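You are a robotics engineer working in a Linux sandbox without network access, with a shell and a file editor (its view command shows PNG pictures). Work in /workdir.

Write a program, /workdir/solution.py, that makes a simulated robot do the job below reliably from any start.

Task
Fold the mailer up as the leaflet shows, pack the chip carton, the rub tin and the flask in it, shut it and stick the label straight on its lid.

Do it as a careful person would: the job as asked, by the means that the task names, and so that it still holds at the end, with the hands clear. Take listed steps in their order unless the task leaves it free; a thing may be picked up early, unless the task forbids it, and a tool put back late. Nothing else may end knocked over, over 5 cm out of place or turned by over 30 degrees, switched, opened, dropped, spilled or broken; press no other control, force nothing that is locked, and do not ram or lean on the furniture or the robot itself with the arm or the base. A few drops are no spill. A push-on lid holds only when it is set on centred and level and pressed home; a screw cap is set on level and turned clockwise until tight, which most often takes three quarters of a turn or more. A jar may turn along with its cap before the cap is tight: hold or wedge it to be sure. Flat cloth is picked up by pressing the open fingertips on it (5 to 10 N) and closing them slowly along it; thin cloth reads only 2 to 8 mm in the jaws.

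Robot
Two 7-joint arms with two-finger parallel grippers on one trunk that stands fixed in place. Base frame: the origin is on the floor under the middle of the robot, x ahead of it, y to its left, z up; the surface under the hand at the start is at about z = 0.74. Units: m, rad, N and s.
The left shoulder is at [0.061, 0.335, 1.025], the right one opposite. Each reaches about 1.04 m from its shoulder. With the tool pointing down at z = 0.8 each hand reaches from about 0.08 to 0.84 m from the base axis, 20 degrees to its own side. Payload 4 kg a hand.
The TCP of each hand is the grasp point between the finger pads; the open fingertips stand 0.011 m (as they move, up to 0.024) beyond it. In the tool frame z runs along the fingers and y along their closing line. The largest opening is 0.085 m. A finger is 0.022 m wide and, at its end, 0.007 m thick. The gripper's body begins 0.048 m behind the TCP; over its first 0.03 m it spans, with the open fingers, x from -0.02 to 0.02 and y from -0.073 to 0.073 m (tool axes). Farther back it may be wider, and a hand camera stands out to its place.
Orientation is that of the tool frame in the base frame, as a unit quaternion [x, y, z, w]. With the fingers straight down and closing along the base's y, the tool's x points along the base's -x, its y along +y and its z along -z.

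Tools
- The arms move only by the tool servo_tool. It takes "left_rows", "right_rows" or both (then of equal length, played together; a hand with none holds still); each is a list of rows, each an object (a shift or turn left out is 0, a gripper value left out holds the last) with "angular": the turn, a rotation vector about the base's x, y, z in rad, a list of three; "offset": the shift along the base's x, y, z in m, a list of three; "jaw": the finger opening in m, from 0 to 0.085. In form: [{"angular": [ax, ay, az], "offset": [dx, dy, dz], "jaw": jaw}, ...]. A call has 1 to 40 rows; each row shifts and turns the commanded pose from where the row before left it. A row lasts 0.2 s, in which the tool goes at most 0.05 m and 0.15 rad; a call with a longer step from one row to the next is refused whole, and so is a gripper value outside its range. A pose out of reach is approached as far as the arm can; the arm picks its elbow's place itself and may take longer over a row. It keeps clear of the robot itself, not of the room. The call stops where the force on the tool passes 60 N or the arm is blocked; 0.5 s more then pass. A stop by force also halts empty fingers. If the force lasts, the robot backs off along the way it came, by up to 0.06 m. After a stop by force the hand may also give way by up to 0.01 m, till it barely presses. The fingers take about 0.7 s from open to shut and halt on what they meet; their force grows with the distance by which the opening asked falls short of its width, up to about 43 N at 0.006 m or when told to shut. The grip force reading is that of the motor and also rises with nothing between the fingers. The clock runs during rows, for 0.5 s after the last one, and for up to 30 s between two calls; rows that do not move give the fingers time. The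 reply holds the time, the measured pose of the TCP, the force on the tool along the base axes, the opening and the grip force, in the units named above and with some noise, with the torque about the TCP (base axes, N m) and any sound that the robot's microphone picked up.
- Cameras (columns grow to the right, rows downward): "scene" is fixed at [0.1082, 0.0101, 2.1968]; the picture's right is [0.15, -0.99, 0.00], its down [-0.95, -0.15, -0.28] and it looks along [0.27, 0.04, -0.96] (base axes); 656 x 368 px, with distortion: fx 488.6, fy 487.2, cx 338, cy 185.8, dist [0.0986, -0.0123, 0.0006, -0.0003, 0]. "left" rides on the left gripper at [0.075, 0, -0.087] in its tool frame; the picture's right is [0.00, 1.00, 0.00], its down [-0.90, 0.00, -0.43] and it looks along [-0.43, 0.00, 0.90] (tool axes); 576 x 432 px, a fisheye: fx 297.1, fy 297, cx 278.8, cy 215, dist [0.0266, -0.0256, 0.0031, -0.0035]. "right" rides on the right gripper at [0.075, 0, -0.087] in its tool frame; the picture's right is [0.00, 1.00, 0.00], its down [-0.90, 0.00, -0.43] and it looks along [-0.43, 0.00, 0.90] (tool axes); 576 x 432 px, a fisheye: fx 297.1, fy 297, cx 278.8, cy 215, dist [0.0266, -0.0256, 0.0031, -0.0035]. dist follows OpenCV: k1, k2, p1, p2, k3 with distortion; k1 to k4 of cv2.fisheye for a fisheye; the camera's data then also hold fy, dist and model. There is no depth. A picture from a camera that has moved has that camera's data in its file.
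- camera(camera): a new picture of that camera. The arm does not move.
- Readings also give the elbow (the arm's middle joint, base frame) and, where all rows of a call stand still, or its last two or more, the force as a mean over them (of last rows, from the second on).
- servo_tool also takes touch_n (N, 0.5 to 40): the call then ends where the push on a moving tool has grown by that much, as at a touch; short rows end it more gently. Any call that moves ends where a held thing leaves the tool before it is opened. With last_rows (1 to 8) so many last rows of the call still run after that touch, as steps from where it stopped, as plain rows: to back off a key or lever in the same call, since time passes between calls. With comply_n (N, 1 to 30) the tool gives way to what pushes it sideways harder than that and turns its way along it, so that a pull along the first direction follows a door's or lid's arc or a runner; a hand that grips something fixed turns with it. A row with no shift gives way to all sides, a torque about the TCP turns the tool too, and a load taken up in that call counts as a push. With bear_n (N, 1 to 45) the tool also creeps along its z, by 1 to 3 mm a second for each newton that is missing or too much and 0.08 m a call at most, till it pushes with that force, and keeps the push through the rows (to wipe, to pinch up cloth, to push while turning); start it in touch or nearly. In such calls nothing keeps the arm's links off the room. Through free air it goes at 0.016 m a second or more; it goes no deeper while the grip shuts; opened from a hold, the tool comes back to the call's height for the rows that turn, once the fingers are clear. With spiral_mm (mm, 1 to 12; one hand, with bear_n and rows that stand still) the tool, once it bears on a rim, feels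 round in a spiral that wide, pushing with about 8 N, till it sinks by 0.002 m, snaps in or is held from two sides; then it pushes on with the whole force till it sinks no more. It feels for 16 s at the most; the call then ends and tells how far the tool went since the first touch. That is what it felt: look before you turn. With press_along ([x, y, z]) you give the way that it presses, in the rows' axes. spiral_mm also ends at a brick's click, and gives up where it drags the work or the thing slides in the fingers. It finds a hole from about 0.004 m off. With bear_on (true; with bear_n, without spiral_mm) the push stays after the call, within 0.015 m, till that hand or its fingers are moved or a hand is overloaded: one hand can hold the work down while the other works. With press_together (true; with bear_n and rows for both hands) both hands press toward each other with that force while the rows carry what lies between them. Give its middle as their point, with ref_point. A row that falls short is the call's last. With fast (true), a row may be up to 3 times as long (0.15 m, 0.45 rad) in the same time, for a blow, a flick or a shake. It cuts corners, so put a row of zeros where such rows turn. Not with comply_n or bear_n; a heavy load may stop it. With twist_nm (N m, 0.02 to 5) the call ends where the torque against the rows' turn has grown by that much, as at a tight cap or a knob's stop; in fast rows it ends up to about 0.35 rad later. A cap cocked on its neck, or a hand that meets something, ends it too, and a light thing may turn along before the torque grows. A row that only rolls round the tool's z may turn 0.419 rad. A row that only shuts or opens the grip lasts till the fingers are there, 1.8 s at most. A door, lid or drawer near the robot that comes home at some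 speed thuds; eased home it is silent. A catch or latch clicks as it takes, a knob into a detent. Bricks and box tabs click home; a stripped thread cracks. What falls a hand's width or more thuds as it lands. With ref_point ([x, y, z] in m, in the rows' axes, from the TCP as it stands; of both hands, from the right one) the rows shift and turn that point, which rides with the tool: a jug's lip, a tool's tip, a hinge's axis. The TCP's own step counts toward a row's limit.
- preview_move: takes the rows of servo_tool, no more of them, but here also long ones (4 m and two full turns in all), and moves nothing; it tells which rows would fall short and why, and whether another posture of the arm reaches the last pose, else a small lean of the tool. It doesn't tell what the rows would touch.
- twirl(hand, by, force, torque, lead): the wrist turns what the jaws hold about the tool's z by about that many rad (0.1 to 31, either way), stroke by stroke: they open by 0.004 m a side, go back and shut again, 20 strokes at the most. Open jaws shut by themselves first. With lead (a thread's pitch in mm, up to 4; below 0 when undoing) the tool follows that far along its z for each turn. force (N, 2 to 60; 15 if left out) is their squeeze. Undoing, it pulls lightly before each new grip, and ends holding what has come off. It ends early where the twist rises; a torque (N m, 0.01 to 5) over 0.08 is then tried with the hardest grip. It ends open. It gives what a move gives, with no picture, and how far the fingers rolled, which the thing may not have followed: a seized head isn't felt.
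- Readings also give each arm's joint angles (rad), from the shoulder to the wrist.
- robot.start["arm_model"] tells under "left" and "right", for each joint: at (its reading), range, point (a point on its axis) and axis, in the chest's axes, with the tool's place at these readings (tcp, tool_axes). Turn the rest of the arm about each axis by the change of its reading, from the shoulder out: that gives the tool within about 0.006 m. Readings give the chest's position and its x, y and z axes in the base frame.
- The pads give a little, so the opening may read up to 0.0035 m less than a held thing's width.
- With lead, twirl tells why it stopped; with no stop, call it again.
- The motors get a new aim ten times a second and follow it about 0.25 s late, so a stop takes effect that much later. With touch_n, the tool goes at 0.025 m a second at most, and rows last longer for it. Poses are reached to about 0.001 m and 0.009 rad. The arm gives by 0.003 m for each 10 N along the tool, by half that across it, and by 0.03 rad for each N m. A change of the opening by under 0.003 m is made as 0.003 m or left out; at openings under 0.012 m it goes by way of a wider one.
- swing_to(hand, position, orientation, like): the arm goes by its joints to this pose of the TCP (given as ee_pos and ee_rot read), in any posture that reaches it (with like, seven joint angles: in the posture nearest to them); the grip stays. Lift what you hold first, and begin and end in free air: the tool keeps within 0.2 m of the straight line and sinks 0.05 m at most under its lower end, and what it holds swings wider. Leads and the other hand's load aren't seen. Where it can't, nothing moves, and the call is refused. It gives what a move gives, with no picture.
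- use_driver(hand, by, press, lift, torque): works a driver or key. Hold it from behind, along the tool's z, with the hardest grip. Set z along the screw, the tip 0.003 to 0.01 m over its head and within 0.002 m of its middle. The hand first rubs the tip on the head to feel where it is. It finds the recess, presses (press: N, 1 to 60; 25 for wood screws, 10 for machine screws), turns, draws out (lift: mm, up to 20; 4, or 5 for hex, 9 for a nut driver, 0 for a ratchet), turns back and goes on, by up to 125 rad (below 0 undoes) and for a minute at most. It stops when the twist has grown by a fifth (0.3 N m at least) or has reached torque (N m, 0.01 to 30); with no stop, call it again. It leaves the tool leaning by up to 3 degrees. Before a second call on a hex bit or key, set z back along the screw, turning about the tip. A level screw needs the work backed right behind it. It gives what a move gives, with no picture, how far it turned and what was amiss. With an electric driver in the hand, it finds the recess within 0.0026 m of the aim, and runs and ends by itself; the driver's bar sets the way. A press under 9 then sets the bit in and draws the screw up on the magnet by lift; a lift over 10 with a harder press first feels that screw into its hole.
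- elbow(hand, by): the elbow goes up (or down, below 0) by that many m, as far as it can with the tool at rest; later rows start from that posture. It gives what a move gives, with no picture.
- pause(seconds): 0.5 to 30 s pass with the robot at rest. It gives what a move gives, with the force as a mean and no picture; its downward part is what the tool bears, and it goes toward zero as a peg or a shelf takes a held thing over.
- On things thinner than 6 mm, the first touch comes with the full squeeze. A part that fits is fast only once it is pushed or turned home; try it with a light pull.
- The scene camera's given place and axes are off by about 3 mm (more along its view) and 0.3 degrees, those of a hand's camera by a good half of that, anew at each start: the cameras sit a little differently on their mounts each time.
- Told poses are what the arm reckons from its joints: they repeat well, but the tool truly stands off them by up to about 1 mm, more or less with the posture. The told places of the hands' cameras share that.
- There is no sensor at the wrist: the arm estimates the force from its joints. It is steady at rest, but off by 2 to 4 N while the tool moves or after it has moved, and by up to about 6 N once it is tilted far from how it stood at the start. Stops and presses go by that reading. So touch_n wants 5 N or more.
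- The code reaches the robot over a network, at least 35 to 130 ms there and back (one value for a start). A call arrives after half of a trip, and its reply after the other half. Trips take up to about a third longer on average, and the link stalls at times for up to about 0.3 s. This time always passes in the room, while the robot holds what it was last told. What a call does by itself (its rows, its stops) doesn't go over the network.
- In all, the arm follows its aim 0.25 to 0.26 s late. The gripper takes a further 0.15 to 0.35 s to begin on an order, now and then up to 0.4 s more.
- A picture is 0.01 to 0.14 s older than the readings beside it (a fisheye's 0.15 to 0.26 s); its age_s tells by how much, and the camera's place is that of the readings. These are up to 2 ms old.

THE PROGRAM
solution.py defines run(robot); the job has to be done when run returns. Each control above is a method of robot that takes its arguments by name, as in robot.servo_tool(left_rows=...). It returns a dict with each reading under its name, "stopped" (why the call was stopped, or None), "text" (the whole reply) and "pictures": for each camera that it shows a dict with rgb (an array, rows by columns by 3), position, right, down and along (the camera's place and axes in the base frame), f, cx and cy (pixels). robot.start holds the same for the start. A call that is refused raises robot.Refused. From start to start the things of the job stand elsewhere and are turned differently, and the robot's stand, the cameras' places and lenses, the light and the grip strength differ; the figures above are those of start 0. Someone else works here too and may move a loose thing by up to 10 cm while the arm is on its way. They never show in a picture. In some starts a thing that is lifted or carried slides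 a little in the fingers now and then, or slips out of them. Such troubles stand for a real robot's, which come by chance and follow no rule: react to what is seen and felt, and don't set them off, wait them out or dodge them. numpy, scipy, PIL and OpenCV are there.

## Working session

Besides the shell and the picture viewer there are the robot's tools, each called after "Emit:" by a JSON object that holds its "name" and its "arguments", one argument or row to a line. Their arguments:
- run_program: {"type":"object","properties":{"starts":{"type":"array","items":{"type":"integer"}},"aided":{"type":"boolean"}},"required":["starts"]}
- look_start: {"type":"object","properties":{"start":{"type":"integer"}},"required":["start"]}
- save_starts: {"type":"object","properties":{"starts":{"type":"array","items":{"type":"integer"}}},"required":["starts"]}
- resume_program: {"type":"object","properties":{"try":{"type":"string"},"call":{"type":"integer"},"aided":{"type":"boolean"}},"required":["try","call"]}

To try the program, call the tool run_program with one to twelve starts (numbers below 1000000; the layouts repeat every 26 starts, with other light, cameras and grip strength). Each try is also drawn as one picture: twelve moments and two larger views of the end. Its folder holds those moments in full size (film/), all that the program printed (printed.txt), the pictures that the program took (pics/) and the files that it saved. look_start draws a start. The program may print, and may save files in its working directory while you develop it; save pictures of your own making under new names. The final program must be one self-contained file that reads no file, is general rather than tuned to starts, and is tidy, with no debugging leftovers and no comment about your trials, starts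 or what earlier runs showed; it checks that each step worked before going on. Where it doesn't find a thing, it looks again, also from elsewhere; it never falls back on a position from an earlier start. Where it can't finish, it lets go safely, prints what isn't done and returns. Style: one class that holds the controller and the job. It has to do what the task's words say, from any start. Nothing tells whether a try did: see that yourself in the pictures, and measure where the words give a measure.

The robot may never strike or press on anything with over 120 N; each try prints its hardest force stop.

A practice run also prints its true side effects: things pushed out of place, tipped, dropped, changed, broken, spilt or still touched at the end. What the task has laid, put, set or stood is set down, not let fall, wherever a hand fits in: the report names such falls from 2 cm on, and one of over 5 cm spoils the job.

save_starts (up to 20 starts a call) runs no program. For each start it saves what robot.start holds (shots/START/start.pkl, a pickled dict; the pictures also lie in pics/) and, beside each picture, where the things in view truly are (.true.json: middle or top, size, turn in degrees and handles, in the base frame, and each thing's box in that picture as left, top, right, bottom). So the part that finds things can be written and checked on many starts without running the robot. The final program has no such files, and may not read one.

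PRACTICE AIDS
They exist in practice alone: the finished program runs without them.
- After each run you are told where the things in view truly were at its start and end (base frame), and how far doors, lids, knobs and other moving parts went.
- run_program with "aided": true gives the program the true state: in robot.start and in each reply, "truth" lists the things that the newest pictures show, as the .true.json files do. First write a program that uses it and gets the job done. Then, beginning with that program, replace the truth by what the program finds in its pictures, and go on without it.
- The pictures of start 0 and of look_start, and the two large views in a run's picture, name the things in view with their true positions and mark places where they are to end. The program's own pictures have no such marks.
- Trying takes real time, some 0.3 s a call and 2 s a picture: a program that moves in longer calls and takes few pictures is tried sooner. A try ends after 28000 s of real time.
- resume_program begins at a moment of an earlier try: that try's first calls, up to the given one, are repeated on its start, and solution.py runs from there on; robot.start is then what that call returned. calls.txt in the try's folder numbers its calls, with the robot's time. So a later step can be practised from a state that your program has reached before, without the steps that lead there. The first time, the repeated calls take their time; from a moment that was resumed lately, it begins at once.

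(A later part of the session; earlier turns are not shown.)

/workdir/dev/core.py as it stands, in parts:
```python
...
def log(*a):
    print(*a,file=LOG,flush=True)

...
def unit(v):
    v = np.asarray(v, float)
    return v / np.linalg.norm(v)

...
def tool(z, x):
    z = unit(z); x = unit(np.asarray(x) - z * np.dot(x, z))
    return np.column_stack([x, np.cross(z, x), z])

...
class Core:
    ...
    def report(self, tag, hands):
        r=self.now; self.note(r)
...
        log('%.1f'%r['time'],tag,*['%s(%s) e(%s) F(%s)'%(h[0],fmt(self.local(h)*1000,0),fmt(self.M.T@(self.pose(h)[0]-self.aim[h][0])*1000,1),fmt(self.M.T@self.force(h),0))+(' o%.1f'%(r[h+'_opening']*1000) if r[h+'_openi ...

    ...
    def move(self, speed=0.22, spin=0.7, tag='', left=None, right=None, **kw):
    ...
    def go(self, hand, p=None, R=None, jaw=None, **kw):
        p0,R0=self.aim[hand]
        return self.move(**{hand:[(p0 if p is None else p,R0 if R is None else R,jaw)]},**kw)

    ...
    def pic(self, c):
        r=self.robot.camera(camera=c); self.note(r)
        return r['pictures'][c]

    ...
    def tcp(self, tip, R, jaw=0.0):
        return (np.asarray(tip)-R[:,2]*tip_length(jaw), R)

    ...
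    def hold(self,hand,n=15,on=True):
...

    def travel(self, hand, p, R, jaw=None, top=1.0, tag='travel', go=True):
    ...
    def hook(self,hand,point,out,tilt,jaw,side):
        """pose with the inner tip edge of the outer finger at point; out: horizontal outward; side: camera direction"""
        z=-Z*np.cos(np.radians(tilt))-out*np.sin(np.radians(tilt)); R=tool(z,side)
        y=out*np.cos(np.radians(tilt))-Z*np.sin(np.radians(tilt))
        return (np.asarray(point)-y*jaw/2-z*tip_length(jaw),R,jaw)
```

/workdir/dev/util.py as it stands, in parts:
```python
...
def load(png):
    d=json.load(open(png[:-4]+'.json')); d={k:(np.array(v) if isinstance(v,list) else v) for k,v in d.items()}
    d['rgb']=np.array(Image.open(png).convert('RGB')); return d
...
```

```bash
cd /workdir; cat $(ls -d runs/* | tail -1)/log.txt | grep -v ' q \|travel'
```

```text
shift base
9.8 hold r(-1,0,3) e(-0.8,0.1,-9.7) F(1,-2,12) o85.7  | 
12.4 drag r(34,-0,2) e(-5.1,2.3,-1.1) F(-5,-1,12) o86.8  |  M(17,-0,0) y1 t0
13.3  r(39,-4,23) e(5.2,-3.1,-8.2) F(0,-0,0) o85.1 in row 1 (right hand): the held thing left the tool |  M(17,-0,1) y1 t0
14.1  r(40,-4,33) e(0.3,-0.3,-0.2) F(-1,1,-0) o85.1  |  M(17,-0,1) y1 t0
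shift base 25
18.3 hold r(-0,0,2) e(-0.4,0.1,-10.2) F(3,-6,25) o85.7  | 
19.4 drag r(-1,0,3) e(38.8,-3.3,0.5) F(2,0,3) o85.7 in row 3 (right hand): the force on the tool passed its limit at 60 N (the readings are from after the stop) stops so far: 1, the hardest at 60 N | 
20.2  r(-1,0,32) e(0.6,0.0,-0.6) F(1,0,0) o85.1  stops so far: 1, the hardest at 60 N | 
21.0  r(-2,1,42) e(-0.3,1.0,0.0) F(0,0,-1) o85.1  stops so far: 1, the hardest at 60 N | 
shift closed
25.9 hold r(0,0,2) e(0.2,0.4,-9.7) F(1,-3,13)  stops so far: 1, the hardest at 60 N | 
28.5 drag r(0,29,2) e(-2.4,-1.3,0.0) F(-1,-5,12)  stops so far: 1, the hardest at 60 N |  M(-1,13,0) y0 t0
29.3  r(3,30,27) e(2.8,1.3,-5.5) F(-1,-0,-1)  stops so far: 1, the hardest at 60 N |  M(-1,13,1) y0 t0
30.1  r(2,30,37) e(1.9,1.2,-5.6) F(-0,-1,-1)  stops so far: 1, the hardest at 60 N |  M(-1,13,1) y0 t0
turn inner
37.0 hold r(212,2,2) e(1.8,1.8,-9.9) F(1,-1,13) o85.7  stops so far: 1, the hardest at 60 N | 
39.7 drag r(205,-49,1) e(-0.1,4.4,-1.1) F(0,6,10) o85.7  stops so far: 1, the hardest at 60 N |  M(0,0,1) y-9 t0
40.5  r(205,-53,27) e(0.4,-4.3,-4.5) F(-2,-0,1) o85.1  stops so far: 1, the hardest at 60 N |  M(-0,-1,1) y-9 t0
41.3  r(205,-53,36) e(0.1,-4.6,-5.5) F(-1,-1,-1) o85.1  stops so far: 1, the hardest at 60 N |  M(-0,-1,1) y-9 t0
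turn inner own
45.3 hold r(211,-2,2) e(1.4,-2.1,-10.4) F(2,1,12) o86.1  stops so far: 1, the hardest at 60 N | 
47.9 drag r(210,-3,2) e(-1.4,-1.3,-1.0) F(-1,-0,10) o87.6  stops so far: 1, the hardest at 60 N | 
48.8  r(211,-5,26) e(0.9,-1.5,-4.3) F(-0,-0,0) o85.1 in row 1 (right hand): the held thing left the tool stops so far: 1, the hardest at 60 N | 
49.6  r(211,-5,36) e(0.2,-0.5,-0.3) F(0,-1,1) o85.1  stops so far: 1, the hardest at 60 N | 
turn ear+outer
54.1 hold r(123,65,3) e(0.4,0.5,-9.7) F(1,-3,12) o85.7  stops so far: 1, the hardest at 60 N | 
56.7 drag r(134,35,2) e(-2.1,3.4,-1.1) F(-2,3,11) o86.8  stops so far: 1, the hardest at 60 N |  M(2,-2,1) y-8 t0
57.6  r(136,31,25) e(1.8,-3.9,-6.0) F(0,-1,0) o85.1 in row 1 (right hand): the held thing left the tool stops so far: 1, the hardest at 60 N |  M(2,-2,1) y-8 t0
58.4  r(136,31,36) e(-0.1,-0.2,0.5) F(-1,0,-2) o85.1  stops so far: 1, the hardest at 60 N |  M(2,-2,1) y-8 t0
turn inner 25N
63.0 hold r(210,0,2) e(-0.0,0.5,-10.1) F(2,-5,25) o85.7  stops so far: 1, the hardest at 60 N | 
65.7 drag r(203,50,1) e(-0.2,-4.5,-1.3) F(1,-11,26) o86.8  stops so far: 1, the hardest at 60 N |  M(-0,-3,1) y10 t0
66.6  r(204,54,21) e(1.2,4.1,-9.3) F(-0,0,-1) o85.1 in row 1 (right hand): the held thing left the tool stops so far: 1, the hardest at 60 N |  M(-1,-2,1) y10 t0
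67.4  r(204,54,32) e(0.1,-0.2,0.6) F(0,-0,0) o85.1  stops so far: 1, the hardest at 60 N |  M(-1,-2,1) y10 t0
turn base tilt
73.4 hold r(0,0,5) e(0.2,0.3,-7.1) F(2,-1,11) o85.7  stops so far: 1, the hardest at 60 N | 
76.0 drag r(0,4,5) e(-0.4,3.5,-0.3) F(3,1,13) o86.1  stops so far: 1, the hardest at 60 N | 
76.8  r(1,1,28) e(0.6,-3.0,-6.7) F(-1,1,-0) o85.1  stops so far: 1, the hardest at 60 N | 
77.7  r(1,0,38) e(0.9,-3.5,-7.1) F(-0,1,-0) o85.1  stops so far: 1, the hardest at 60 N | 
```

```bash
cd /tmp; cat > /workdir/dev/swv.py <<'E'
exec(open('/workdir/dev/core.py').read())
import sys
model=pickle.load(open('/workdir/shots/0/start.pkl','rb'))['arm_model']
def fk(hand,q):
    m=model[hand]; R,t=np.eye(3),np.array([0,0,1.025]); P=[];A=[]
    for at,p,a,qi in zip(m['at'],m['point'],m['axis'],q):
        p,a=np.array(p),unit(a); P.append(R@p+t); A.append(R@a)
        Ri=Rot.from_rotvec(a*(qi-at)).as_matrix(); t=t+R@(p-Ri@p); R=R@Ri
    p=R@m['tcp']+t; P=np.array(P);A=np.array(A)
    return p,R@np.array(m['tool_axes']).T,np.vstack([np.cross(A,p-P).T,A.T]),P
def sw(hand,q):
    p,R,J,P=fk(hand,q); s=1 if hand=='right' else -1; S=np.array([0.06,-0.33*s,1.025]); n=unit(P[5]-S); up=unit(Z-n*n[2]); e=P[3]-S
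    return np.degrees(np.arctan2(e@(s*np.cross(n,up)),e@up))
prev=pickle.load(open(f'/workdir/shots/{sys.argv[2]}/start.pkl','rb'))
for l in open(sys.argv[1]):
    tag,rows,r=eval(l)
    for h in rows:
        q=np.array(prev[h+'_joint angles']); q0=q.copy(); p,R,J,P=fk(h,q)
        for row in rows[h]:
            p=p+row['offset']; R=Rot.from_rotvec(row.get('angular',[0,0,0])).as_matrix()@R
            for _ in range(4):
                p1,R1,J,P=fk(h,q); e=np.r_[p-p1,Rot.from_matrix(R@R1.T).as_rotvec()]; q=q+np.linalg.pinv(J)@e*0.6
        q1=r[h+'_joint angles']
        if len(rows[h])>3: print(tag[:6],h,len(rows[h]),'sw %.0f -> %.0f pinv %.0f'%(sw(h,q0),sw(h,q1),sw(h,q)),np.round(q1,2))
    prev=r
E
python3 /workdir/dev/swv.py /workdir/runs/012_start17/q.txt 17
```

```text
travel left 6 sw 50 -> 55 pinv 55 [-1.03  0.76 -1.51  1.73  0.77  1.42  2.53]
travel right 24 sw 13 -> -9 pinv -10 [ 0.92  0.84  0.25  1.59 -0.28  0.74 -0.47]
drag right 10 sw -9 -> -8 pinv -9 [ 0.84  0.82  0.22  1.7  -0.29  0.64 -0.39]
travel right 4 sw -8 -> -8 pinv -9 [ 0.87  0.82  0.23  1.64 -0.26  0.72 -0.43]
drag right 10 sw -8 -> -9 pinv -9 [ 0.88  0.84  0.23  1.63 -0.26  0.71 -0.44]
travel right 4 sw -9 -> -8 pinv -8 [ 0.88  0.8   0.24  1.63 -0.25  0.74 -0.44]
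drag right 10 sw -8 -> -8 pinv -9 [ 0.83  0.85  0.22  1.54 -0.25  0.78 -0.41]
travel right 14 sw -8 -> -20 pinv -21 [ 0.68  0.78  0.55  1.92 -0.66  0.63 -1.2 ]
drag right 10 sw -20 -> -19 pinv -20 [ 0.75  0.72  0.55  2.11 -0.8   0.49 -1.34]
travel right 4 sw -21 -> -20 pinv -20 [ 0.73  0.74  0.56  2.03 -0.71  0.6  -1.31]
drag right 10 sw -20 -> -17 pinv -17 [ 0.68  0.73  0.47  2.05 -0.66  0.52 -1.1 ]
travel right 6 sw -18 -> -25 pinv -25 [ 0.83  0.87  0.61  1.7  -0.66  0.8  -1.55]
drag right 10 sw -25 -> -26 pinv -26 [ 0.88  0.84  0.64  1.84 -0.76  0.69 -1.7 ]
travel right 6 sw -26 -> -19 pinv -19 [ 0.78  0.69  0.56  2.14 -0.76  0.52 -1.41]
drag right 10 sw -19 -> -19 pinv -19 [ 0.67  0.77  0.52  1.96 -0.65  0.61 -1.24]
travel right 14 sw -20 -> -14 pinv -13 [ 1.1   0.79  0.37  1.83 -0.14  0.4  -0.77]
drag right 10 sw -14 -> -18 pinv -19 [ 1.17  0.84  0.47  1.76 -0.22  0.5  -0.96]
```

```bash
cd /workdir; ls; ls runs; cat dev/core.py; cat dev/mk.sh; cat dev/util.py; cat dev/swv.py
```

```text
dev
geo.py
pics
runs
shots
solution.py
start0
003_start0
004_start0
005_start8
006_start8
007_start8
008_start8
009_start8
010_start8
011_start17
012_start17
import time, pickle
import numpy as np
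import cv2
from scipy.spatial.transform import Rotation as Rot
np.set_printoptions(precision=4,suppress=True,linewidth=200)

HANDS = ("left", "right")
X, Y, Z = np.eye(3)
LIMITS = np.array([3.054, 2.199, 3.054, 2.53, 3.054, 2.042, 3.054])
LOG=open('log.txt','w')
def log(*a):
    print(*a,file=LOG,flush=True)

def fmt(v,n): return ','.join('%.*f'%(n,x) for x in v)
def turn(axis, degrees):
    return Rot.from_rotvec(np.radians(degrees) * np.asarray(axis, float)).as_matrix()

def unit(v):
    v = np.asarray(v, float)
    return v / np.linalg.norm(v)

def down(yaw=0.0):
    return turn(Z, yaw) @ np.diag([-1.0, 1.0, -1.0])

def tool(z, x):
    z = unit(z); x = unit(np.asarray(x) - z * np.dot(x, z))
    return np.column_stack([x, np.cross(z, x), z])

def tip_length(jaw):
    return 0.011 + 0.93 * (np.sqrt(0.0571 ** 2 - (0.0376 - (0.085 - jaw) / 2) ** 2) - 0.043)

def posture(hand, p, R, swivel, flip=1):
    s = 1.0 if hand == "right" else -1.0
    S = np.array([0.06, -0.33 * s, 1.025])
    d = p - 0.3096 * R[:, 2] - S
    D = np.linalg.norm(d); L1, L2 = 0.4208, 0.3143
    if D > L1 + L2 - 0.004 or D<0.2: return None
    n = d / D
    up = unit(Z - n * n[2]); out = s * np.cross(n, up)
    a = (L1 ** 2 - L2 ** 2 + D * D) / (2 * D)
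    E = a * n + np.sqrt(L1 ** 2 - a * a) * (np.cos(swivel) * up + np.sin(swivel) * out)
    a1, a2 = np.arctan2(E[1], E[0]), np.arccos(E[2] / L1)
    M = Rot.from_euler("ZY", [a1, a2]).as_matrix()
    b = M.T @ (d - E) / L2
    a3, a4 = np.arctan2(b[1], b[0]), np.arccos(np.clip(b[2], -1, 1))
    M = M @ Rot.from_euler("ZY", [a3, a4]).as_matrix()
    W = M.T @ R @ np.diag([-1.0, -1.0, 1.0])
    a6 = flip * np.arccos(np.clip(W[2, 2], -1, 1))
    a5, a7 = np.arctan2(flip * W[1, 2], flip * W[0, 2]), np.arctan2(flip * W[2, 1], -flip * W[2, 0])
    return np.array([s * a1, a2, -s * a3, a4, -s * a5, a6, -s * a7])

class Core:
    def __init__(self, robot):
        self.robot = robot
        self.now = robot.start
        self.aim = {h: self.pose(h) for h in HANDS}
        self.jaw = {h: self.now[h + "_opening"] for h in HANDS}
        self.T={}
        self.note(robot.start)
        self.frame()

    def note(self, r):
        for t in r.get('truth',[]): self.T[t['name'].replace('mailer ','')]=t

    def angles(self):
        return ' '.join('%s=%d'%(''.join(w[0] for w in n.split()),round(t['now'])) for n,t in sorted(self.T.items()) if 'now' in t and abs(t['now'])>1)+self.shift()

    def pose(self, hand):
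        return np.array(self.now[hand + "_ee_pos"]), Rot.from_quat(self.now[hand + "_ee_rot"]).as_matrix()

    def force(self, hand):
        return np.array(self.now[hand + "_contact_force"])

    def swivel(self, hand):
        s = 1.0 if hand == "right" else -1.0
        p,R=self.pose(hand); S = np.array([0.06, -0.33 * s, 1.025])
        n=unit(p - 0.3096 * R[:, 2] - S); up = unit(Z - n * n[2]); out = s * np.cross(n, up)
        e=np.array(self.now[hand+'_elbow'])-S
        return np.arctan2(e@out,e@up)

    def report(self, tag, hands):
        r=self.now; self.note(r)
        extra=[l for l in r['text'].split('\n') if not l.startswith(('stopped','left_','right_','chest','time','left joints','right joints'))]
        log('%.1f'%r['time'],tag,*['%s(%s) e(%s) F(%s)'%(h[0],fmt(self.local(h)*1000,0),fmt(self.M.T@(self.pose(h)[0]-self.aim[h][0])*1000,1),fmt(self.M.T@self.force(h),0))+(' o%.1f'%(r[h+'_opening']*1000) if r[h+'_opening']>0.0005 else '') for h in hands],('TOUCH' if 'as much as was asked' in (r['stopped'] or '') else (r['stopped'] or '').split(';')[0][8:120]),*extra,'|',self.angles())

    def rows(self, hand, path, speed, spin):
        """path: list of (p,R[,jaw])"""
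        p0, R0 = self.aim[hand]; out = []
        for w in path:
            p, R = np.asarray(w[0], float), w[1]
            d, a = p - p0, Rot.from_matrix(R @ R0.T).as_rotvec()
            n = max(1, int(np.ceil(max(np.linalg.norm(d) / (0.2 * speed), np.linalg.norm(a) / (0.2 * spin)) - 1e-6)))
            for i in range(n):
                row = dict(offset=(d / n).tolist(), angular=(a / n).tolist())
                if len(w) > 2 and w[2] is not None: row["jaw"] = float(w[2]); self.jaw[hand]=w[2]
                out.append(row)
            p0, R0 = p, R
        return out, (p0, R0)

    def move(self, speed=0.22, spin=0.7, tag='', left=None, right=None, **kw):
        rows = {}
        for h, path in (("left", left), ("right", right)):
            if path: rows[h], self.aim[h] = self.rows(h, path, speed, spin)
        n = max(map(len, rows.values()))
        for h in rows: rows[h] += [{"offset":[0,0,0]}] * (n - len(rows[h]))
        for i in range(0, n, 40):
            self.now = self.robot.servo_tool(**{h + "_rows": r[i:i + 40] for h, r in rows.items()}, **kw)
            open('q.txt','a').write(repr((tag,{h:r[i:i+40] for h,r in rows.items()},{k:v for k,v in self.now.items() if k.endswith(('angles','ee_pos','ee_rot','stopped'))}))+'\n')
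            bad = self.now["stopped"] or "out of reach" in self.now["text"]
            if bad: break
        self.report(tag, list(rows))
        if 'out of reach' in self.now['text']: raise RuntimeError('reach')
        if bad or 'bear_n' in kw or 'comply_n' in kw:
            for h in rows: self.aim[h] = self.pose(h)
        return not bad

    def go(self, hand, p=None, R=None, jaw=None, **kw):
        p0,R0=self.aim[hand]
        return self.move(**{hand:[(p0 if p is None else p,R0 if R is None else R,jaw)]},**kw)

    def swing(self, hand, p, R, swivel=0.5, flip=1):
        q = posture(hand, np.asarray(p), R, swivel, flip)
        self.now = self.robot.swing_to(hand=hand, position=list(map(float,p)), orientation=Rot.from_matrix(R).as_quat().tolist(), like=q.tolist())
        self.aim[hand] = (np.asarray(p,float), R)
        self.report('swing', [hand])

    def pic(self, c):
        r=self.robot.camera(camera=c); self.note(r)
        return r['pictures'][c]

    def frame(self):
        m=self.T['mailer']; self.C=np.array(m['centre']); self.C[2]=0.74
        self.yaw=m['yaw']; self.M=turn(Z,m['yaw']); self.U,self.V=self.M[:,0],self.M[:,1]
    def at(self,u,v,w=0.0):
        return self.C+self.M@np.array([u,v,w])
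    def tcp(self, tip, R, jaw=0.0):
        return (np.asarray(tip)-R[:,2]*tip_length(jaw), R)

    def settle(self, hand, n=1):
        for _ in range(n):
            p,R=self.aim[hand]; e=p-self.pose(hand)[0]
            if np.linalg.norm(e)<0.0004: break
            self.now=self.robot.servo_tool(**{hand+'_rows':[dict(offset=e.tolist())]}); self.report('settle',[hand])

    def local(self,h):
        p,R=self.pose(h); return self.M.T@(p+R[:,2]*tip_length(self.now[h+'_opening'])-self.C)
    def shift(self):
        m=self.T['mailer']; d=self.M.T@(np.array(m['centre'])-self.C-[0,0,0.001])*1000; a=(m['yaw']-self.yaw+180)%360-180
        return ' M(%s) y%d t%d'%(fmt(d,0),a,m['tilt']) if np.abs(d).max()>1.1 or a or m['tilt'] else ''
    def hold(self,hand,n=15,on=True):
        self.now=self.robot.servo_tool(**{hand+'_rows':[dict(offset=[0,0,0])]*10},bear_n=n,bear_on=on,press_along=[0,0,-1]); self.report('hold',[hand]); self.aim[hand]=self.pose(hand)

    def travel(self, hand, p, R, jaw=None, top=1.0, tag='travel', go=True):
        p0,R0=self.aim[hand]; p=np.asarray(p,float)
        top=max(top,0.0)
        a=np.r_[p0[:2],max(p0[2],top)]; b=np.r_[p[:2],max(p[2],top)]
        ax=np.cross(R0[:,2],R[:,2]); ang=np.arctan2(np.linalg.norm(ax),R0[:,2]@R[:,2]); ax=ax/(np.linalg.norm(ax)+1e-12)
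        D=(Rot.from_rotvec(ax*ang).as_matrix()@R0).T@R; roll=np.arctan2(D[1,0],D[0,0])
        q7=self.now[hand+'_joint angles'][6]; best=None
        for r in (roll,roll-2*np.pi,roll+2*np.pi):
            n=max(2,int(abs(r)/0.28)+1,int(np.linalg.norm(b-a)/0.08)+1)
            path=[(a+(b-a)*t,Rot.from_rotvec(ax*ang*t).as_matrix()@R0@turn(Z,np.degrees(r*t))) for t in np.linspace(0,1,n+1)]
            qs=[posture(hand,*w,0.55) for w in path]
            j=np.unwrap([q7]+[q[6] for q in qs if q is not None])
            if best is None or abs(j[-1])<best[0]: best=(abs(j[-1]),path,j)
        path=[w+(jaw,) for w in best[1]]+[(p,R,jaw)]
        if not go: return path
        self.move(**{hand:path},tag=tag+' j7 %.2f'%best[2][-1])
        log('    q',self.now[hand+'_joint angles'],'sw%d'%np.degrees(self.swivel(hand)))
    def frame(self):
        m=self.T['mailer']; self.C=np.array(m['centre']); self.C[2]=0.74
        self.yaw=m['yaw']
        ref={'right outer wall':(0.0983,0),'left outer wall':(-0.0983,0),'front wall':(0,-0.059),'back wall':(0,0.059)}
        self.M=turn(Z,m['yaw']); self.U,self.V=self.M[:,0],self.M[:,1]
    def drag(self,hand,xy,yaw,sign=1):
        self.frame(); R=tool(-Z,sign*self.V)
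        self.travel(hand,*self.tcp(self.at(0,0,0.012),R,0.085),0.085,top=0.9)
        self.hold(hand,12,on=False)
        p=self.aim[hand][0]; d=(yaw-self.yaw+180)%360-180
        self.go(hand,np.r_[xy,p[2]],turn(Z,d)@R,speed=0.1,spin=0.5,tag='drag',bear_n=12)
        self.go(hand,self.aim[hand][0]+0.03*Z); self.frame(); log('at',self.C,self.yaw)
    def hook(self,hand,point,out,tilt,jaw,side):
        """pose with the inner tip edge of the outer finger at point; out: horizontal outward; side: camera direction"""
        z=-Z*np.cos(np.radians(tilt))-out*np.sin(np.radians(tilt)); R=tool(z,side)
        y=out*np.cos(np.radians(tilt))-Z*np.sin(np.radians(tilt))
        return (np.asarray(point)-y*jaw/2-z*tip_length(jaw),R,jaw)
#!/bin/bash
cat /workdir/dev/core.py - > /workdir/solution.py
import numpy as np, cv2, json, pickle
from PIL import Image
def load(png):
    d=json.load(open(png[:-4]+'.json')); d={k:(np.array(v) if isinstance(v,list) else v) for k,v in d.items()}
    d['rgb']=np.array(Image.open(png).convert('RGB')); return d
def project(pic,P):
    P=np.asarray(P,float); Q=P-pic['position']
    x,y,z=Q@pic['right'],Q@pic['down'],Q@pic['along']
    k=pic.get('dist',np.zeros(5))
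    if pic.get('model')=='fisheye':
        r=np.hypot(x,y)+1e-12; t=np.arctan2(r,z); t2=t*t
        s=t*(1+t2*(k[0]+t2*(k[1]+t2*(k[2]+t2*k[3]))))/r
        u,v=x*s,y*s
    else:
        a,b=x/z,y/z; r2=a*a+b*b; s=1+r2*(k[0]+r2*(k[1]+r2*k[4]))
        u=a*s+2*k[2]*a*b+k[3]*(r2+2*a*a); v=b*s+k[2]*(r2+2*b*b)+2*k[3]*a*b
    return np.stack([pic['f']*u+pic['cx'],pic.get('fy',pic['f'])*v+pic['cy']],-1)
def rect(pic,o,ex,ey,w,h,res):
    """plane view: centre o, picture right ex, picture down ey"""
    u=(np.arange(int(w/res))+.5)*res-w/2; v=(np.arange(int(h/res))+.5)*res-h/2
    P=np.asarray(o)+u[None,:,None]*np.asarray(ex)+v[:,None,None]*np.asarray(ey)
    m=project(pic,P).astype(np.float32)
    return cv2.remap(pic['rgb'],m[...,0],m[...,1],cv2.INTER_CUBIC)
exec(open('/workdir/dev/core.py').read())
import sys
model=pickle.load(open('/workdir/shots/0/start.pkl','rb'))['arm_model']
def fk(hand,q):
    m=model[hand]; R,t=np.eye(3),np.array([0,0,1.025]); P=[];A=[]
    for at,p,a,qi in zip(m['at'],m['point'],m['axis'],q):
        p,a=np.array(p),unit(a); P.append(R@p+t); A.append(R@a)
        Ri=Rot.from_rotvec(a*(qi-at)).as_matrix(); t=t+R@(p-Ri@p); R=R@Ri
    p=R@m['tcp']+t; P=np.array(P);A=np.array(A)
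    return p,R@np.array(m['tool_axes']).T,np.vstack([np.cross(A,p-P).T,A.T]),P
def sw(hand,q):
    p,R,J,P=fk(hand,q); s=1 if hand=='right' else -1; S=np.array([0.06,-0.33*s,1.025]); n=unit(P[5]-S); up=unit(Z-n*n[2]); e=P[3]-S
    return np.degrees(np.arctan2(e@(s*np.cross(n,up)),e@up))
prev=pickle.load(open(f'/workdir/shots/{sys.argv[2]}/start.pkl','rb'))
for l in open(sys.argv[1]):
    tag,rows,r=eval(l)
    for h in rows:
        q=np.array(prev[h+'_joint angles']); q0=q.copy(); p,R,J,P=fk(h,q)
        for row in rows[h]:
            p=p+row['offset']; R=Rot.from_rotvec(row.get('angular',[0,0,0])).as_matrix()@R
            for _ in range(4):
                p1,R1,J,P=fk(h,q); e=np.r_[p-p1,Rot.from_matrix(R@R1.T).as_rotvec()]; q=q+np.linalg.pinv(J)@e*0.6
        q1=r[h+'_joint angles']
        if len(rows[h])>3: print(tag[:6],h,len(rows[h]),'sw %.0f -> %.0f pinv %.0f'%(sw(h,q0),sw(h,q1),sw(h,q)),np.round(q1,2))
    prev=r
```

View /workdir/shots/17/pics/000_scene.png

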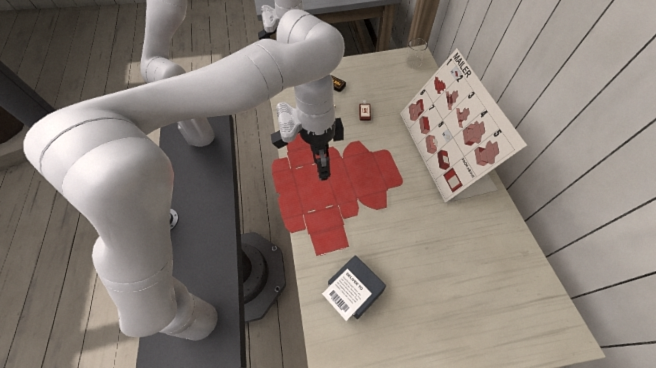

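```bash
cd /workdir; sed -n '/^def run/,$p' solution.py; cat runs/012_start17/log.txt; cat runs/012_start17/calls.txt | head -30; python3 -c "
import json
for t in json.load(open('shots/17/pics/000_scene.true.json')): print(t)
"; cat geo.py | head -60
```

```text
def run(robot):
    c=Core(robot)
    c.travel('left',[0.45,0.40,0.98],down(0))
    h='right'
    def trial(name,u,v,xdir,jaw,n,shift,rot,about=None,tilt=0):
        c.frame(); x=c.M@xdir; R=tool(-Z+np.tan(np.radians(tilt))*x,x); log(name)
        c.travel(h,*c.tcp(c.at(u,v,0.012),R,jaw),jaw,top=0.79)
        c.hold(h,n,on=False)
        p=c.aim[h][0]; o=p if about is None else c.at(*about)
        path=[(o+turn(Z,rot*t)@(p-o)+np.array(shift)*t,turn(Z,rot*t)@R) for t in np.linspace(0,1,11)[1:]]
        c.move(**{h:path},speed=0.05,spin=0.4,tag='drag',bear_n=n)
        c.go(h,c.aim[h][0]+0.03*Z); c.go(h,c.aim[h][0]+0.01*Z)
    trial('shift base',0,0,Y,0.085,12,[0,-0.04,0],0)
    trial('shift base 25',0,0,Y,0.085,25,[0,0.04,0],0)
    trial('shift closed',0,0,Y,0.0,12,[0.03,0,0],0)
    trial('turn inner',0.21,0,X,0.085,12,[0,0,0],-15,(0,0))
    trial('turn inner own',0.21,0,X,0.085,12,[0,0,0],15)
    trial('turn ear+outer',0.123,0.065,X,0.085,12,[0,0,0],-15,(0,0))
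    trial('turn inner 25N',0.21,0,X,0.085,25,[0,0,0],15,(0,0))
    trial('turn base tilt',0,0,Y,0.085,12,[0,0,0],-15,None,15)
1.8 travel j7 2.83 l(-369,41,229) e(-0.3,-0.2,0.0) F(0,1,-1) o85.1  | 
    q [-1.031, 0.763, -1.511, 1.728, 0.771, 1.417, 2.534] sw54
shift base
7.2 travel j7 -1.24 r(-1,0,12) e(-0.9,0.2,0.2) F(-1,0,2) o85.1  | 
    q [0.915, 0.84, 0.251, 1.592, -0.278, 0.744, -0.471] sw-9
9.8 hold r(-1,0,3) e(-0.8,0.1,-9.7) F(1,-2,12) o85.7  | 
12.4 drag r(34,-0,2) e(-5.1,2.3,-1.1) F(-5,-1,12) o86.8  |  M(17,-0,0) y1 t0
13.3  r(39,-4,23) e(5.2,-3.1,-8.2) F(0,-0,0) o85.1 in row 1 (right hand): the held thing left the tool |  M(17,-0,1) y1 t0
14.1  r(40,-4,33) e(0.3,-0.3,-0.2) F(-1,1,-0) o85.1  |  M(17,-0,1) y1 t0
shift base 25
15.7 travel j7 -1.22 r(0,1,12) e(0.2,0.7,0.0) F(-0,-0,2) o85.1  | 
    q [0.874, 0.82, 0.229, 1.635, -0.258, 0.716, -0.429] sw-8
18.3 hold r(-0,0,2) e(-0.4,0.1,-10.2) F(3,-6,25) o85.7  | 
19.4 drag r(-1,0,3) e(38.8,-3.3,0.5) F(2,0,3) o85.7 in row 3 (right hand): the force on the tool passed its limit at 60 N (the readings are from after the stop) stops so far: 1, the hardest at 60 N | 
20.2  r(-1,0,32) e(0.6,0.0,-0.6) F(1,0,0) o85.1  stops so far: 1, the hardest at 60 N | 
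21.0  r(-2,1,42) e(-0.3,1.0,0.0) F(0,0,-1) o85.1  stops so far: 1, the hardest at 60 N | 
shift closed
23.3 travel j7 -1.22 r(-0,1,11) e(-0.5,0.5,-0.7) F(-1,-1,1)  stops so far: 1, the hardest at 60 N | 
    q [0.881, 0.798, 0.236, 1.63, -0.246, 0.74, -0.443] sw-8
25.9 hold r(0,0,2) e(0.2,0.4,-9.7) F(1,-3,13)  stops so far: 1, the hardest at 60 N | 
28.5 drag r(0,29,2) e(-2.4,-1.3,0.0) F(-1,-5,12)  stops so far: 1, the hardest at 60 N |  M(-1,13,0) y0 t0
29.3  r(3,30,27) e(2.8,1.3,-5.5) F(-1,-0,-1)  stops so far: 1, the hardest at 60 N |  M(-1,13,1) y0 t0
30.1  r(2,30,37) e(1.9,1.2,-5.6) F(-0,-1,-1)  stops so far: 1, the hardest at 60 N |  M(-1,13,1) y0 t0
turn inner
34.4 travel j7 -2.53 r(212,1,6) e(1.8,1.2,-5.6) F(-0,0,0) o85.1  stops so far: 1, the hardest at 60 N | 
    q [0.681, 0.775, 0.546, 1.923, -0.656, 0.634, -1.201] sw-20
37.0 hold r(212,2,2) e(1.8,1.8,-9.9) F(1,-1,13) o85.7  stops so far: 1, the hardest at 60 N | 
39.7 drag r(205,-49,1) e(-0.1,4.4,-1.1) F(0,6,10) o85.7  stops so far: 1, the hardest at 60 N |  M(0,0,1) y-9 t0
40.5  r(205,-53,27) e(0.4,-4.3,-4.5) F(-2,-0,1) o85.1  stops so far: 1, the hardest at 60 N |  M(-0,-1,1) y-9 t0
41.3  r(205,-53,36) e(0.1,-4.6,-5.5) F(-1,-1,-1) o85.1  stops so far: 1, the hardest at 60 N |  M(-0,-1,1) y-9 t0
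turn inner own
42.7 travel j7 -2.79 r(211,-5,7) e(1.2,-4.7,-5.5) F(-0,1,0) o85.1  stops so far: 1, the hardest at 60 N | 
    q [0.731, 0.742, 0.565, 2.032, -0.707, 0.6, -1.312] sw-20
45.3 hold r(211,-2,2) e(1.4,-2.1,-10.4) F(2,1,12) o86.1  stops so far: 1, the hardest at 60 N | 
47.9 drag r(210,-3,2) e(-1.4,-1.3,-1.0) F(-1,-0,10) o87.6  stops so far: 1, the hardest at 60 N | 
48.8  r(211,-5,26) e(0.9,-1.5,-4.3) F(-0,-0,0) o85.1 in row 1 (right hand): the held thing left the tool stops so far: 1, the hardest at 60 N | 
49.6  r(211,-5,36) e(0.2,-0.5,-0.3) F(0,-1,1) o85.1  stops so far: 1, the hardest at 60 N | 
turn ear+outer
51.5 travel j7 -2.69 r(122,65,12) e(-0.7,-0.0,-0.4) F(0,-0,0) o85.1  stops so far: 1, the hardest at 60 N | 
    q [0.829, 0.866, 0.613, 1.695, -0.656, 0.801, -1.546] sw-25
54.1 hold r(123,65,3) e(0.4,0.5,-9.7) F(1,-3,12) o85.7  stops so far: 1, the hardest at 60 N | 
56.7 drag r(134,35,2) e(-2.1,3.4,-1.1) F(-2,3,11) o86.8  stops so far: 1, the hardest at 60 N |  M(2,-2,1) y-8 t0
57.6  r(136,31,25) e(1.8,-3.9,-6.0) F(0,-1,0) o85.1 in row 1 (right hand): the held thing left the tool stops so far: 1, the hardest at 60 N |  M(2,-2,1) y-8 t0
58.4  r(136,31,36) e(-0.1,-0.2,0.5) F(-1,0,-2) o85.1  stops so far: 1, the hardest at 60 N |  M(2,-2,1) y-8 t0
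turn inner 25N
60.4 travel j7 -3.03 r(211,-0,12) e(0.7,-0.3,0.1) F(-1,-1,1) o85.1  stops so far: 1, the hardest at 60 N | 
    q [0.778, 0.688, 0.565, 2.142, -0.761, 0.518, -1.412] sw-19
63.0 hold r(210,0,2) e(-0.0,0.5,-10.1) F(2,-5,25) o85.7  stops so far: 1, the hardest at 60 N | 
65.7 drag r(203,50,1) e(-0.2,-4.5,-1.3) F(1,-11,26) o86.8  stops so far: 1, the hardest at 60 N |  M(-0,-3,1) y10 t0
66.6  r(204,54,21) e(1.2,4.1,-9.3) F(-0,0,-1) o85.1 in row 1 (right hand): the held thing left the tool stops so far: 1, the hardest at 60 N |  M(-1,-2,1) y10 t0
67.4  r(204,54,32) e(0.1,-0.2,0.6) F(0,-0,0) o85.1  stops so far: 1, the hardest at 60 N |  M(-1,-2,1) y10 t0
turn base tilt
70.8 travel j7 -1.81 r(-0,0,12) e(-0.1,0.2,-0.0) F(0,-0,2) o85.1  stops so far: 1, the hardest at 60 N | 
    q [1.098, 0.787, 0.368, 1.827, -0.136, 0.398, -0.766] sw-13
73.4 hold r(0,0,5) e(0.2,0.3,-7.1) F(2,-1,11) o85.7  stops so far: 1, the hardest at 60 N | 
76.0 drag r(0,4,5) e(-0.4,3.5,-0.3) F(3,1,13) o86.1  stops so far: 1, the hardest at 60 N | 
76.8  r(1,1,28) e(0.6,-3.0,-6.7) F(-1,1,-0) o85.1  stops so far: 1, the hardest at 60 N | 
77.7  r(1,0,38) e(0.9,-3.5,-7.1) F(-0,1,-0) o85.1  stops so far: 1, the hardest at 60 N | 
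1 1.8 s servo_tool
2 7.2 s servo_tool
3 9.8 s servo_tool
4 12.4 s servo_tool
5 13.3 s servo_tool
6 14.1 s servo_tool
7 15.7 s servo_tool
8 18.3 s servo_tool
9 19.4 s servo_tool
10 20.2 s servo_tool
11 21.0 s servo_tool
12 23.3 s servo_tool
13 25.9 s servo_tool
14 28.5 s servo_tool
15 29.3 s servo_tool
16 30.1 s servo_tool
17 34.4 s servo_tool
18 37.0 s servo_tool
19 39.7 s servo_tool
20 40.5 s servo_tool
21 41.3 s servo_tool
22 42.7 s servo_tool
23 45.3 s servo_tool
24 47.9 s servo_tool
25 48.8 s servo_tool
26 49.6 s servo_tool
27 51.5 s servo_tool
28 54.1 s servo_tool
29 56.7 s servo_tool
30 57.6 s servo_tool
time_s
things
import json,numpy as np,collections
R=collections.defaultdict(list)
for s in range(26):
    T={}
    for c in ['scene','left','right']:
        for t in json.load(open(f'shots/{s}/pics/000_{c}.true.json'))['things']: T[t['name']]=t
    m=T['mailer']; c=np.array(m['centre'])
    # fit yaw from pivots
    a=np.radians(m['yaw']); M=np.array([[np.cos(a),np.sin(a),0],[-np.sin(a),np.cos(a),0],[0,0,1]])
    for n,t in T.items():
        if 'moves' in t:
            h=M@(np.array(t['handles'][0])-c) if 'handles' in t else np.full(3,np.nan)
            R[n].append(np.r_[M@(np.array(t['centre'])-c),M@(np.array(t['pivot'])-c),M@np.array(t['axis']),h,t['shut_open'],t['now']])
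np.set_printoptions(precision=4,suppress=True,linewidth=200)
for n in sorted(R):
    r=np.array(R[n]);m=r.mean(0)
    print(f'{n:28s}',len(r),'c',m[:2],'piv',m[3:5],'ax',m[6:8].round(1),'h',m[9:11],m[12:], 'sd',r[:,3:5].std(0))
```

```bash
cd /workdir; dev/mk.sh <<'E'
def run(robot):
    c=Core(robot)
    U,V=c.U,c.V
    def lean(d,deg): return -Z*np.cos(np.radians(deg))-d*np.sin(np.radians(deg))
    R=tool(lean(-V,30),-V)
    c.travel('right',*c.tcp(c.at(0,-0.02,0.012),R,0.085),0.085,top=0.9)
    c.hold('right',30)
    out=c.M@np.array([-0.33,0.94,0]); side=c.M@np.array([-0.94,-0.33,0])
    jaw=0.03
    def P(th,press,lift=0.0):
        r=0.226-0.059; t=np.radians(th)
        return c.at(-0.12,0.059+r*np.cos(t),r*np.sin(t)+lift)-out*press
    c.travel('left',*c.hook('left',P(0,-0.004,0.008),out,10,jaw,side),top=0.9)
    c.go('left',c.aim['left'][0]-0.012*Z,speed=0.02,touch_n=6,tag='touch')
    z0=c.aim['left'][0][2]-c.hook('left',P(0,0),out,10,jaw,side)[0][2]; log('z0',z0)
    c.move(left=[c.hook('left',P(0,0.007,z0+0.0003),out,10,jaw,side)],speed=0.03,tag='press')
    c.pic('left')
    for th,pr in ((3,0.007),(6,0.007),(10,0.007),(20,0.006),(30,0.005),(45,0.004),(60,0.002),(75,0),(90,0),(100,0),(110,0)):
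        c.move(left=[c.hook('left',P(th,pr,z0-0.012*min(th/45,1)),out,10,jaw,side)],speed=0.06,tag='arc%d'%th)
        if th in (30,90): c.pic('left')
    c.move(left=[c.hook('left',P(90,0,z0-0.012),out,10,jaw,side)],speed=0.06,tag='back')
    c.go('left',c.aim['left'][0]+0.05*Z,tag='up')
    c.pic('scene'); c.report('end',['left'])
E
```

```text
(no output)
```

Emit:
{"name": "run_program", "arguments": {
  "starts": [17],
  "aided": true
}}

```text
start 17: the program ran to its end; ended at 36 s after 23 calls; force stops 0; side effects: wm box is still touched; picture: runs/013_start17/film.png
truly, at the start (base frame, m): mailer middle [0.435, 0.029, 0.741], turned -86.0 degrees; chip carton middle [0.531, 0.374, 0.748], turned 33.0 degrees; mailer inside top [0.439, 0.03, 0.743], turned -86.0 degrees; rub tin middle [0.609, 0.51, 0.748], turned 135.0 degrees; flask middle [0.698, 0.334, 0.748], turned 78.0 degrees; label middle [0.462, -0.363, 0.815], turned -58.0 degrees; mailer left inner wall middle [0.419, 0.24, 0.741], turned to 0.0 degrees (shut 90.0, open 0.0); mailer left wall top middle [0.421, 0.202, 0.741], turned to 0.0 degrees (shut 90.0, open 0.0); mailer left outer wall middle [0.424, 0.163, 0.741], turned to -0.0 degrees (shut 90.0, open 0.0); mailer left back ear middle [0.518, 0.158, 0.741], turned to 0.0 degrees (shut 90.0, open 0.0); mailer right outer wall middle [0.445, -0.104, 0.741], turned to -0.0 degrees (shut 90.0, open 0.0); mailer right wall top middle [0.448, -0.143, 0.741], turned to 0.0 degrees (shut 90.0, open 0.0); mailer right inner wall middle [0.451, -0.181, 0.741], turned to 0.0 degrees (shut 90.0, open 0.0); mailer right back ear middle [0.537, -0.085, 0.741], turned to 0.0 degrees (shut 90.0, open 0.0); mailer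 left front ear middle [0.333, 0.143, 0.741], turned to -0.0 degrees (shut 90.0, open 0.0); mailer right front ear middle [0.351, -0.099, 0.741], turned to -0.0 degrees (shut 90.0, open 0.0)
truly, at the end (base frame, m): mailer middle [0.435, 0.03, 0.741], turned -86.0 degrees; chip carton middle [0.531, 0.374, 0.748], turned 33.0 degrees; mailer inside top [0.439, 0.03, 0.743], turned -86.0 degrees; rub tin middle [0.609, 0.51, 0.748], turned 135.0 degrees; flask middle [0.698, 0.334, 0.748], turned 78.0 degrees; label middle [0.462, -0.363, 0.815], turned -58.0 degrees; mailer front wall middle [0.341, 0.022, 0.742], turned to 0.2 degrees (shut 90.0, open 0.0); mailer back wall middle [0.529, 0.037, 0.741], turned to -0.0 degrees (shut 90.0, open 0.0); mailer right outer wall middle [0.445, -0.104, 0.741], turned to 0.0 degrees (shut 90.0, open 0.0); mailer left outer wall middle [0.425, 0.163, 0.741], turned to 0.0 degrees (shut 90.0, open 0.0); mailer right front ear middle [0.351, -0.098, 0.742], turned to 0.0 degrees (shut 90.0, open 0.0); mailer left front ear middle [0.333, 0.144, 0.742], turned to 0.0 degrees (shut 90.0, open 0.0); mailer right back ear middle [0.537, -0.084, 0.741], turned to 0.0 degrees (shut 90.0, open 0.0); mailer left back ear middle [0.518, 0.158, 0.742], turned to 0.0 degrees (shut 90.0, open 0.0); mailer right wall top middle [0.448, -0.143, 0.742], turned to -0.0 degrees (shut 90.0, open 0.0); mailer left wall top middle [0.422, 0.202, 0.742], turned to -0.0 degrees (shut 90.0, open 0.0)
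truly, parts that move: mailer left inner wall turns from 90 (shut) to 0 (open) degrees: 0 at the start, 0 to 0 on the way, 0 at the end; mailer left wall top turns from 90 (shut) to 0 (open) degrees: 0 at the start, 0 to 0 on the way, -0 at the end; mailer left outer wall turns from 90 (shut) to 0 (open) degrees: -0 at the start, -0 to -0 on the way, 0 at the end; mailer left back ear turns from 90 (shut) to 0 (open) degrees: 0 at the start, 0 to 0 on the way, 0 at the end; mailer right outer wall turns from 90 (shut) to 0 (open) degrees: -0 at the start, -0 to -0 on the way, 0 at the end; mailer right wall top turns from 90 (shut) to 0 (open) degrees: 0 at the start, 0 to 0 on the way, -0 at the end; mailer right inner wall turns from 90 (shut) to 0 (open) degrees: 0 at the start, 0 to 0 on the way, 0 at the end; mailer right back ear turns from 90 (shut) to 0 (open) degrees: 0 at the start, 0 to 0 on the way, 0 at the end
```

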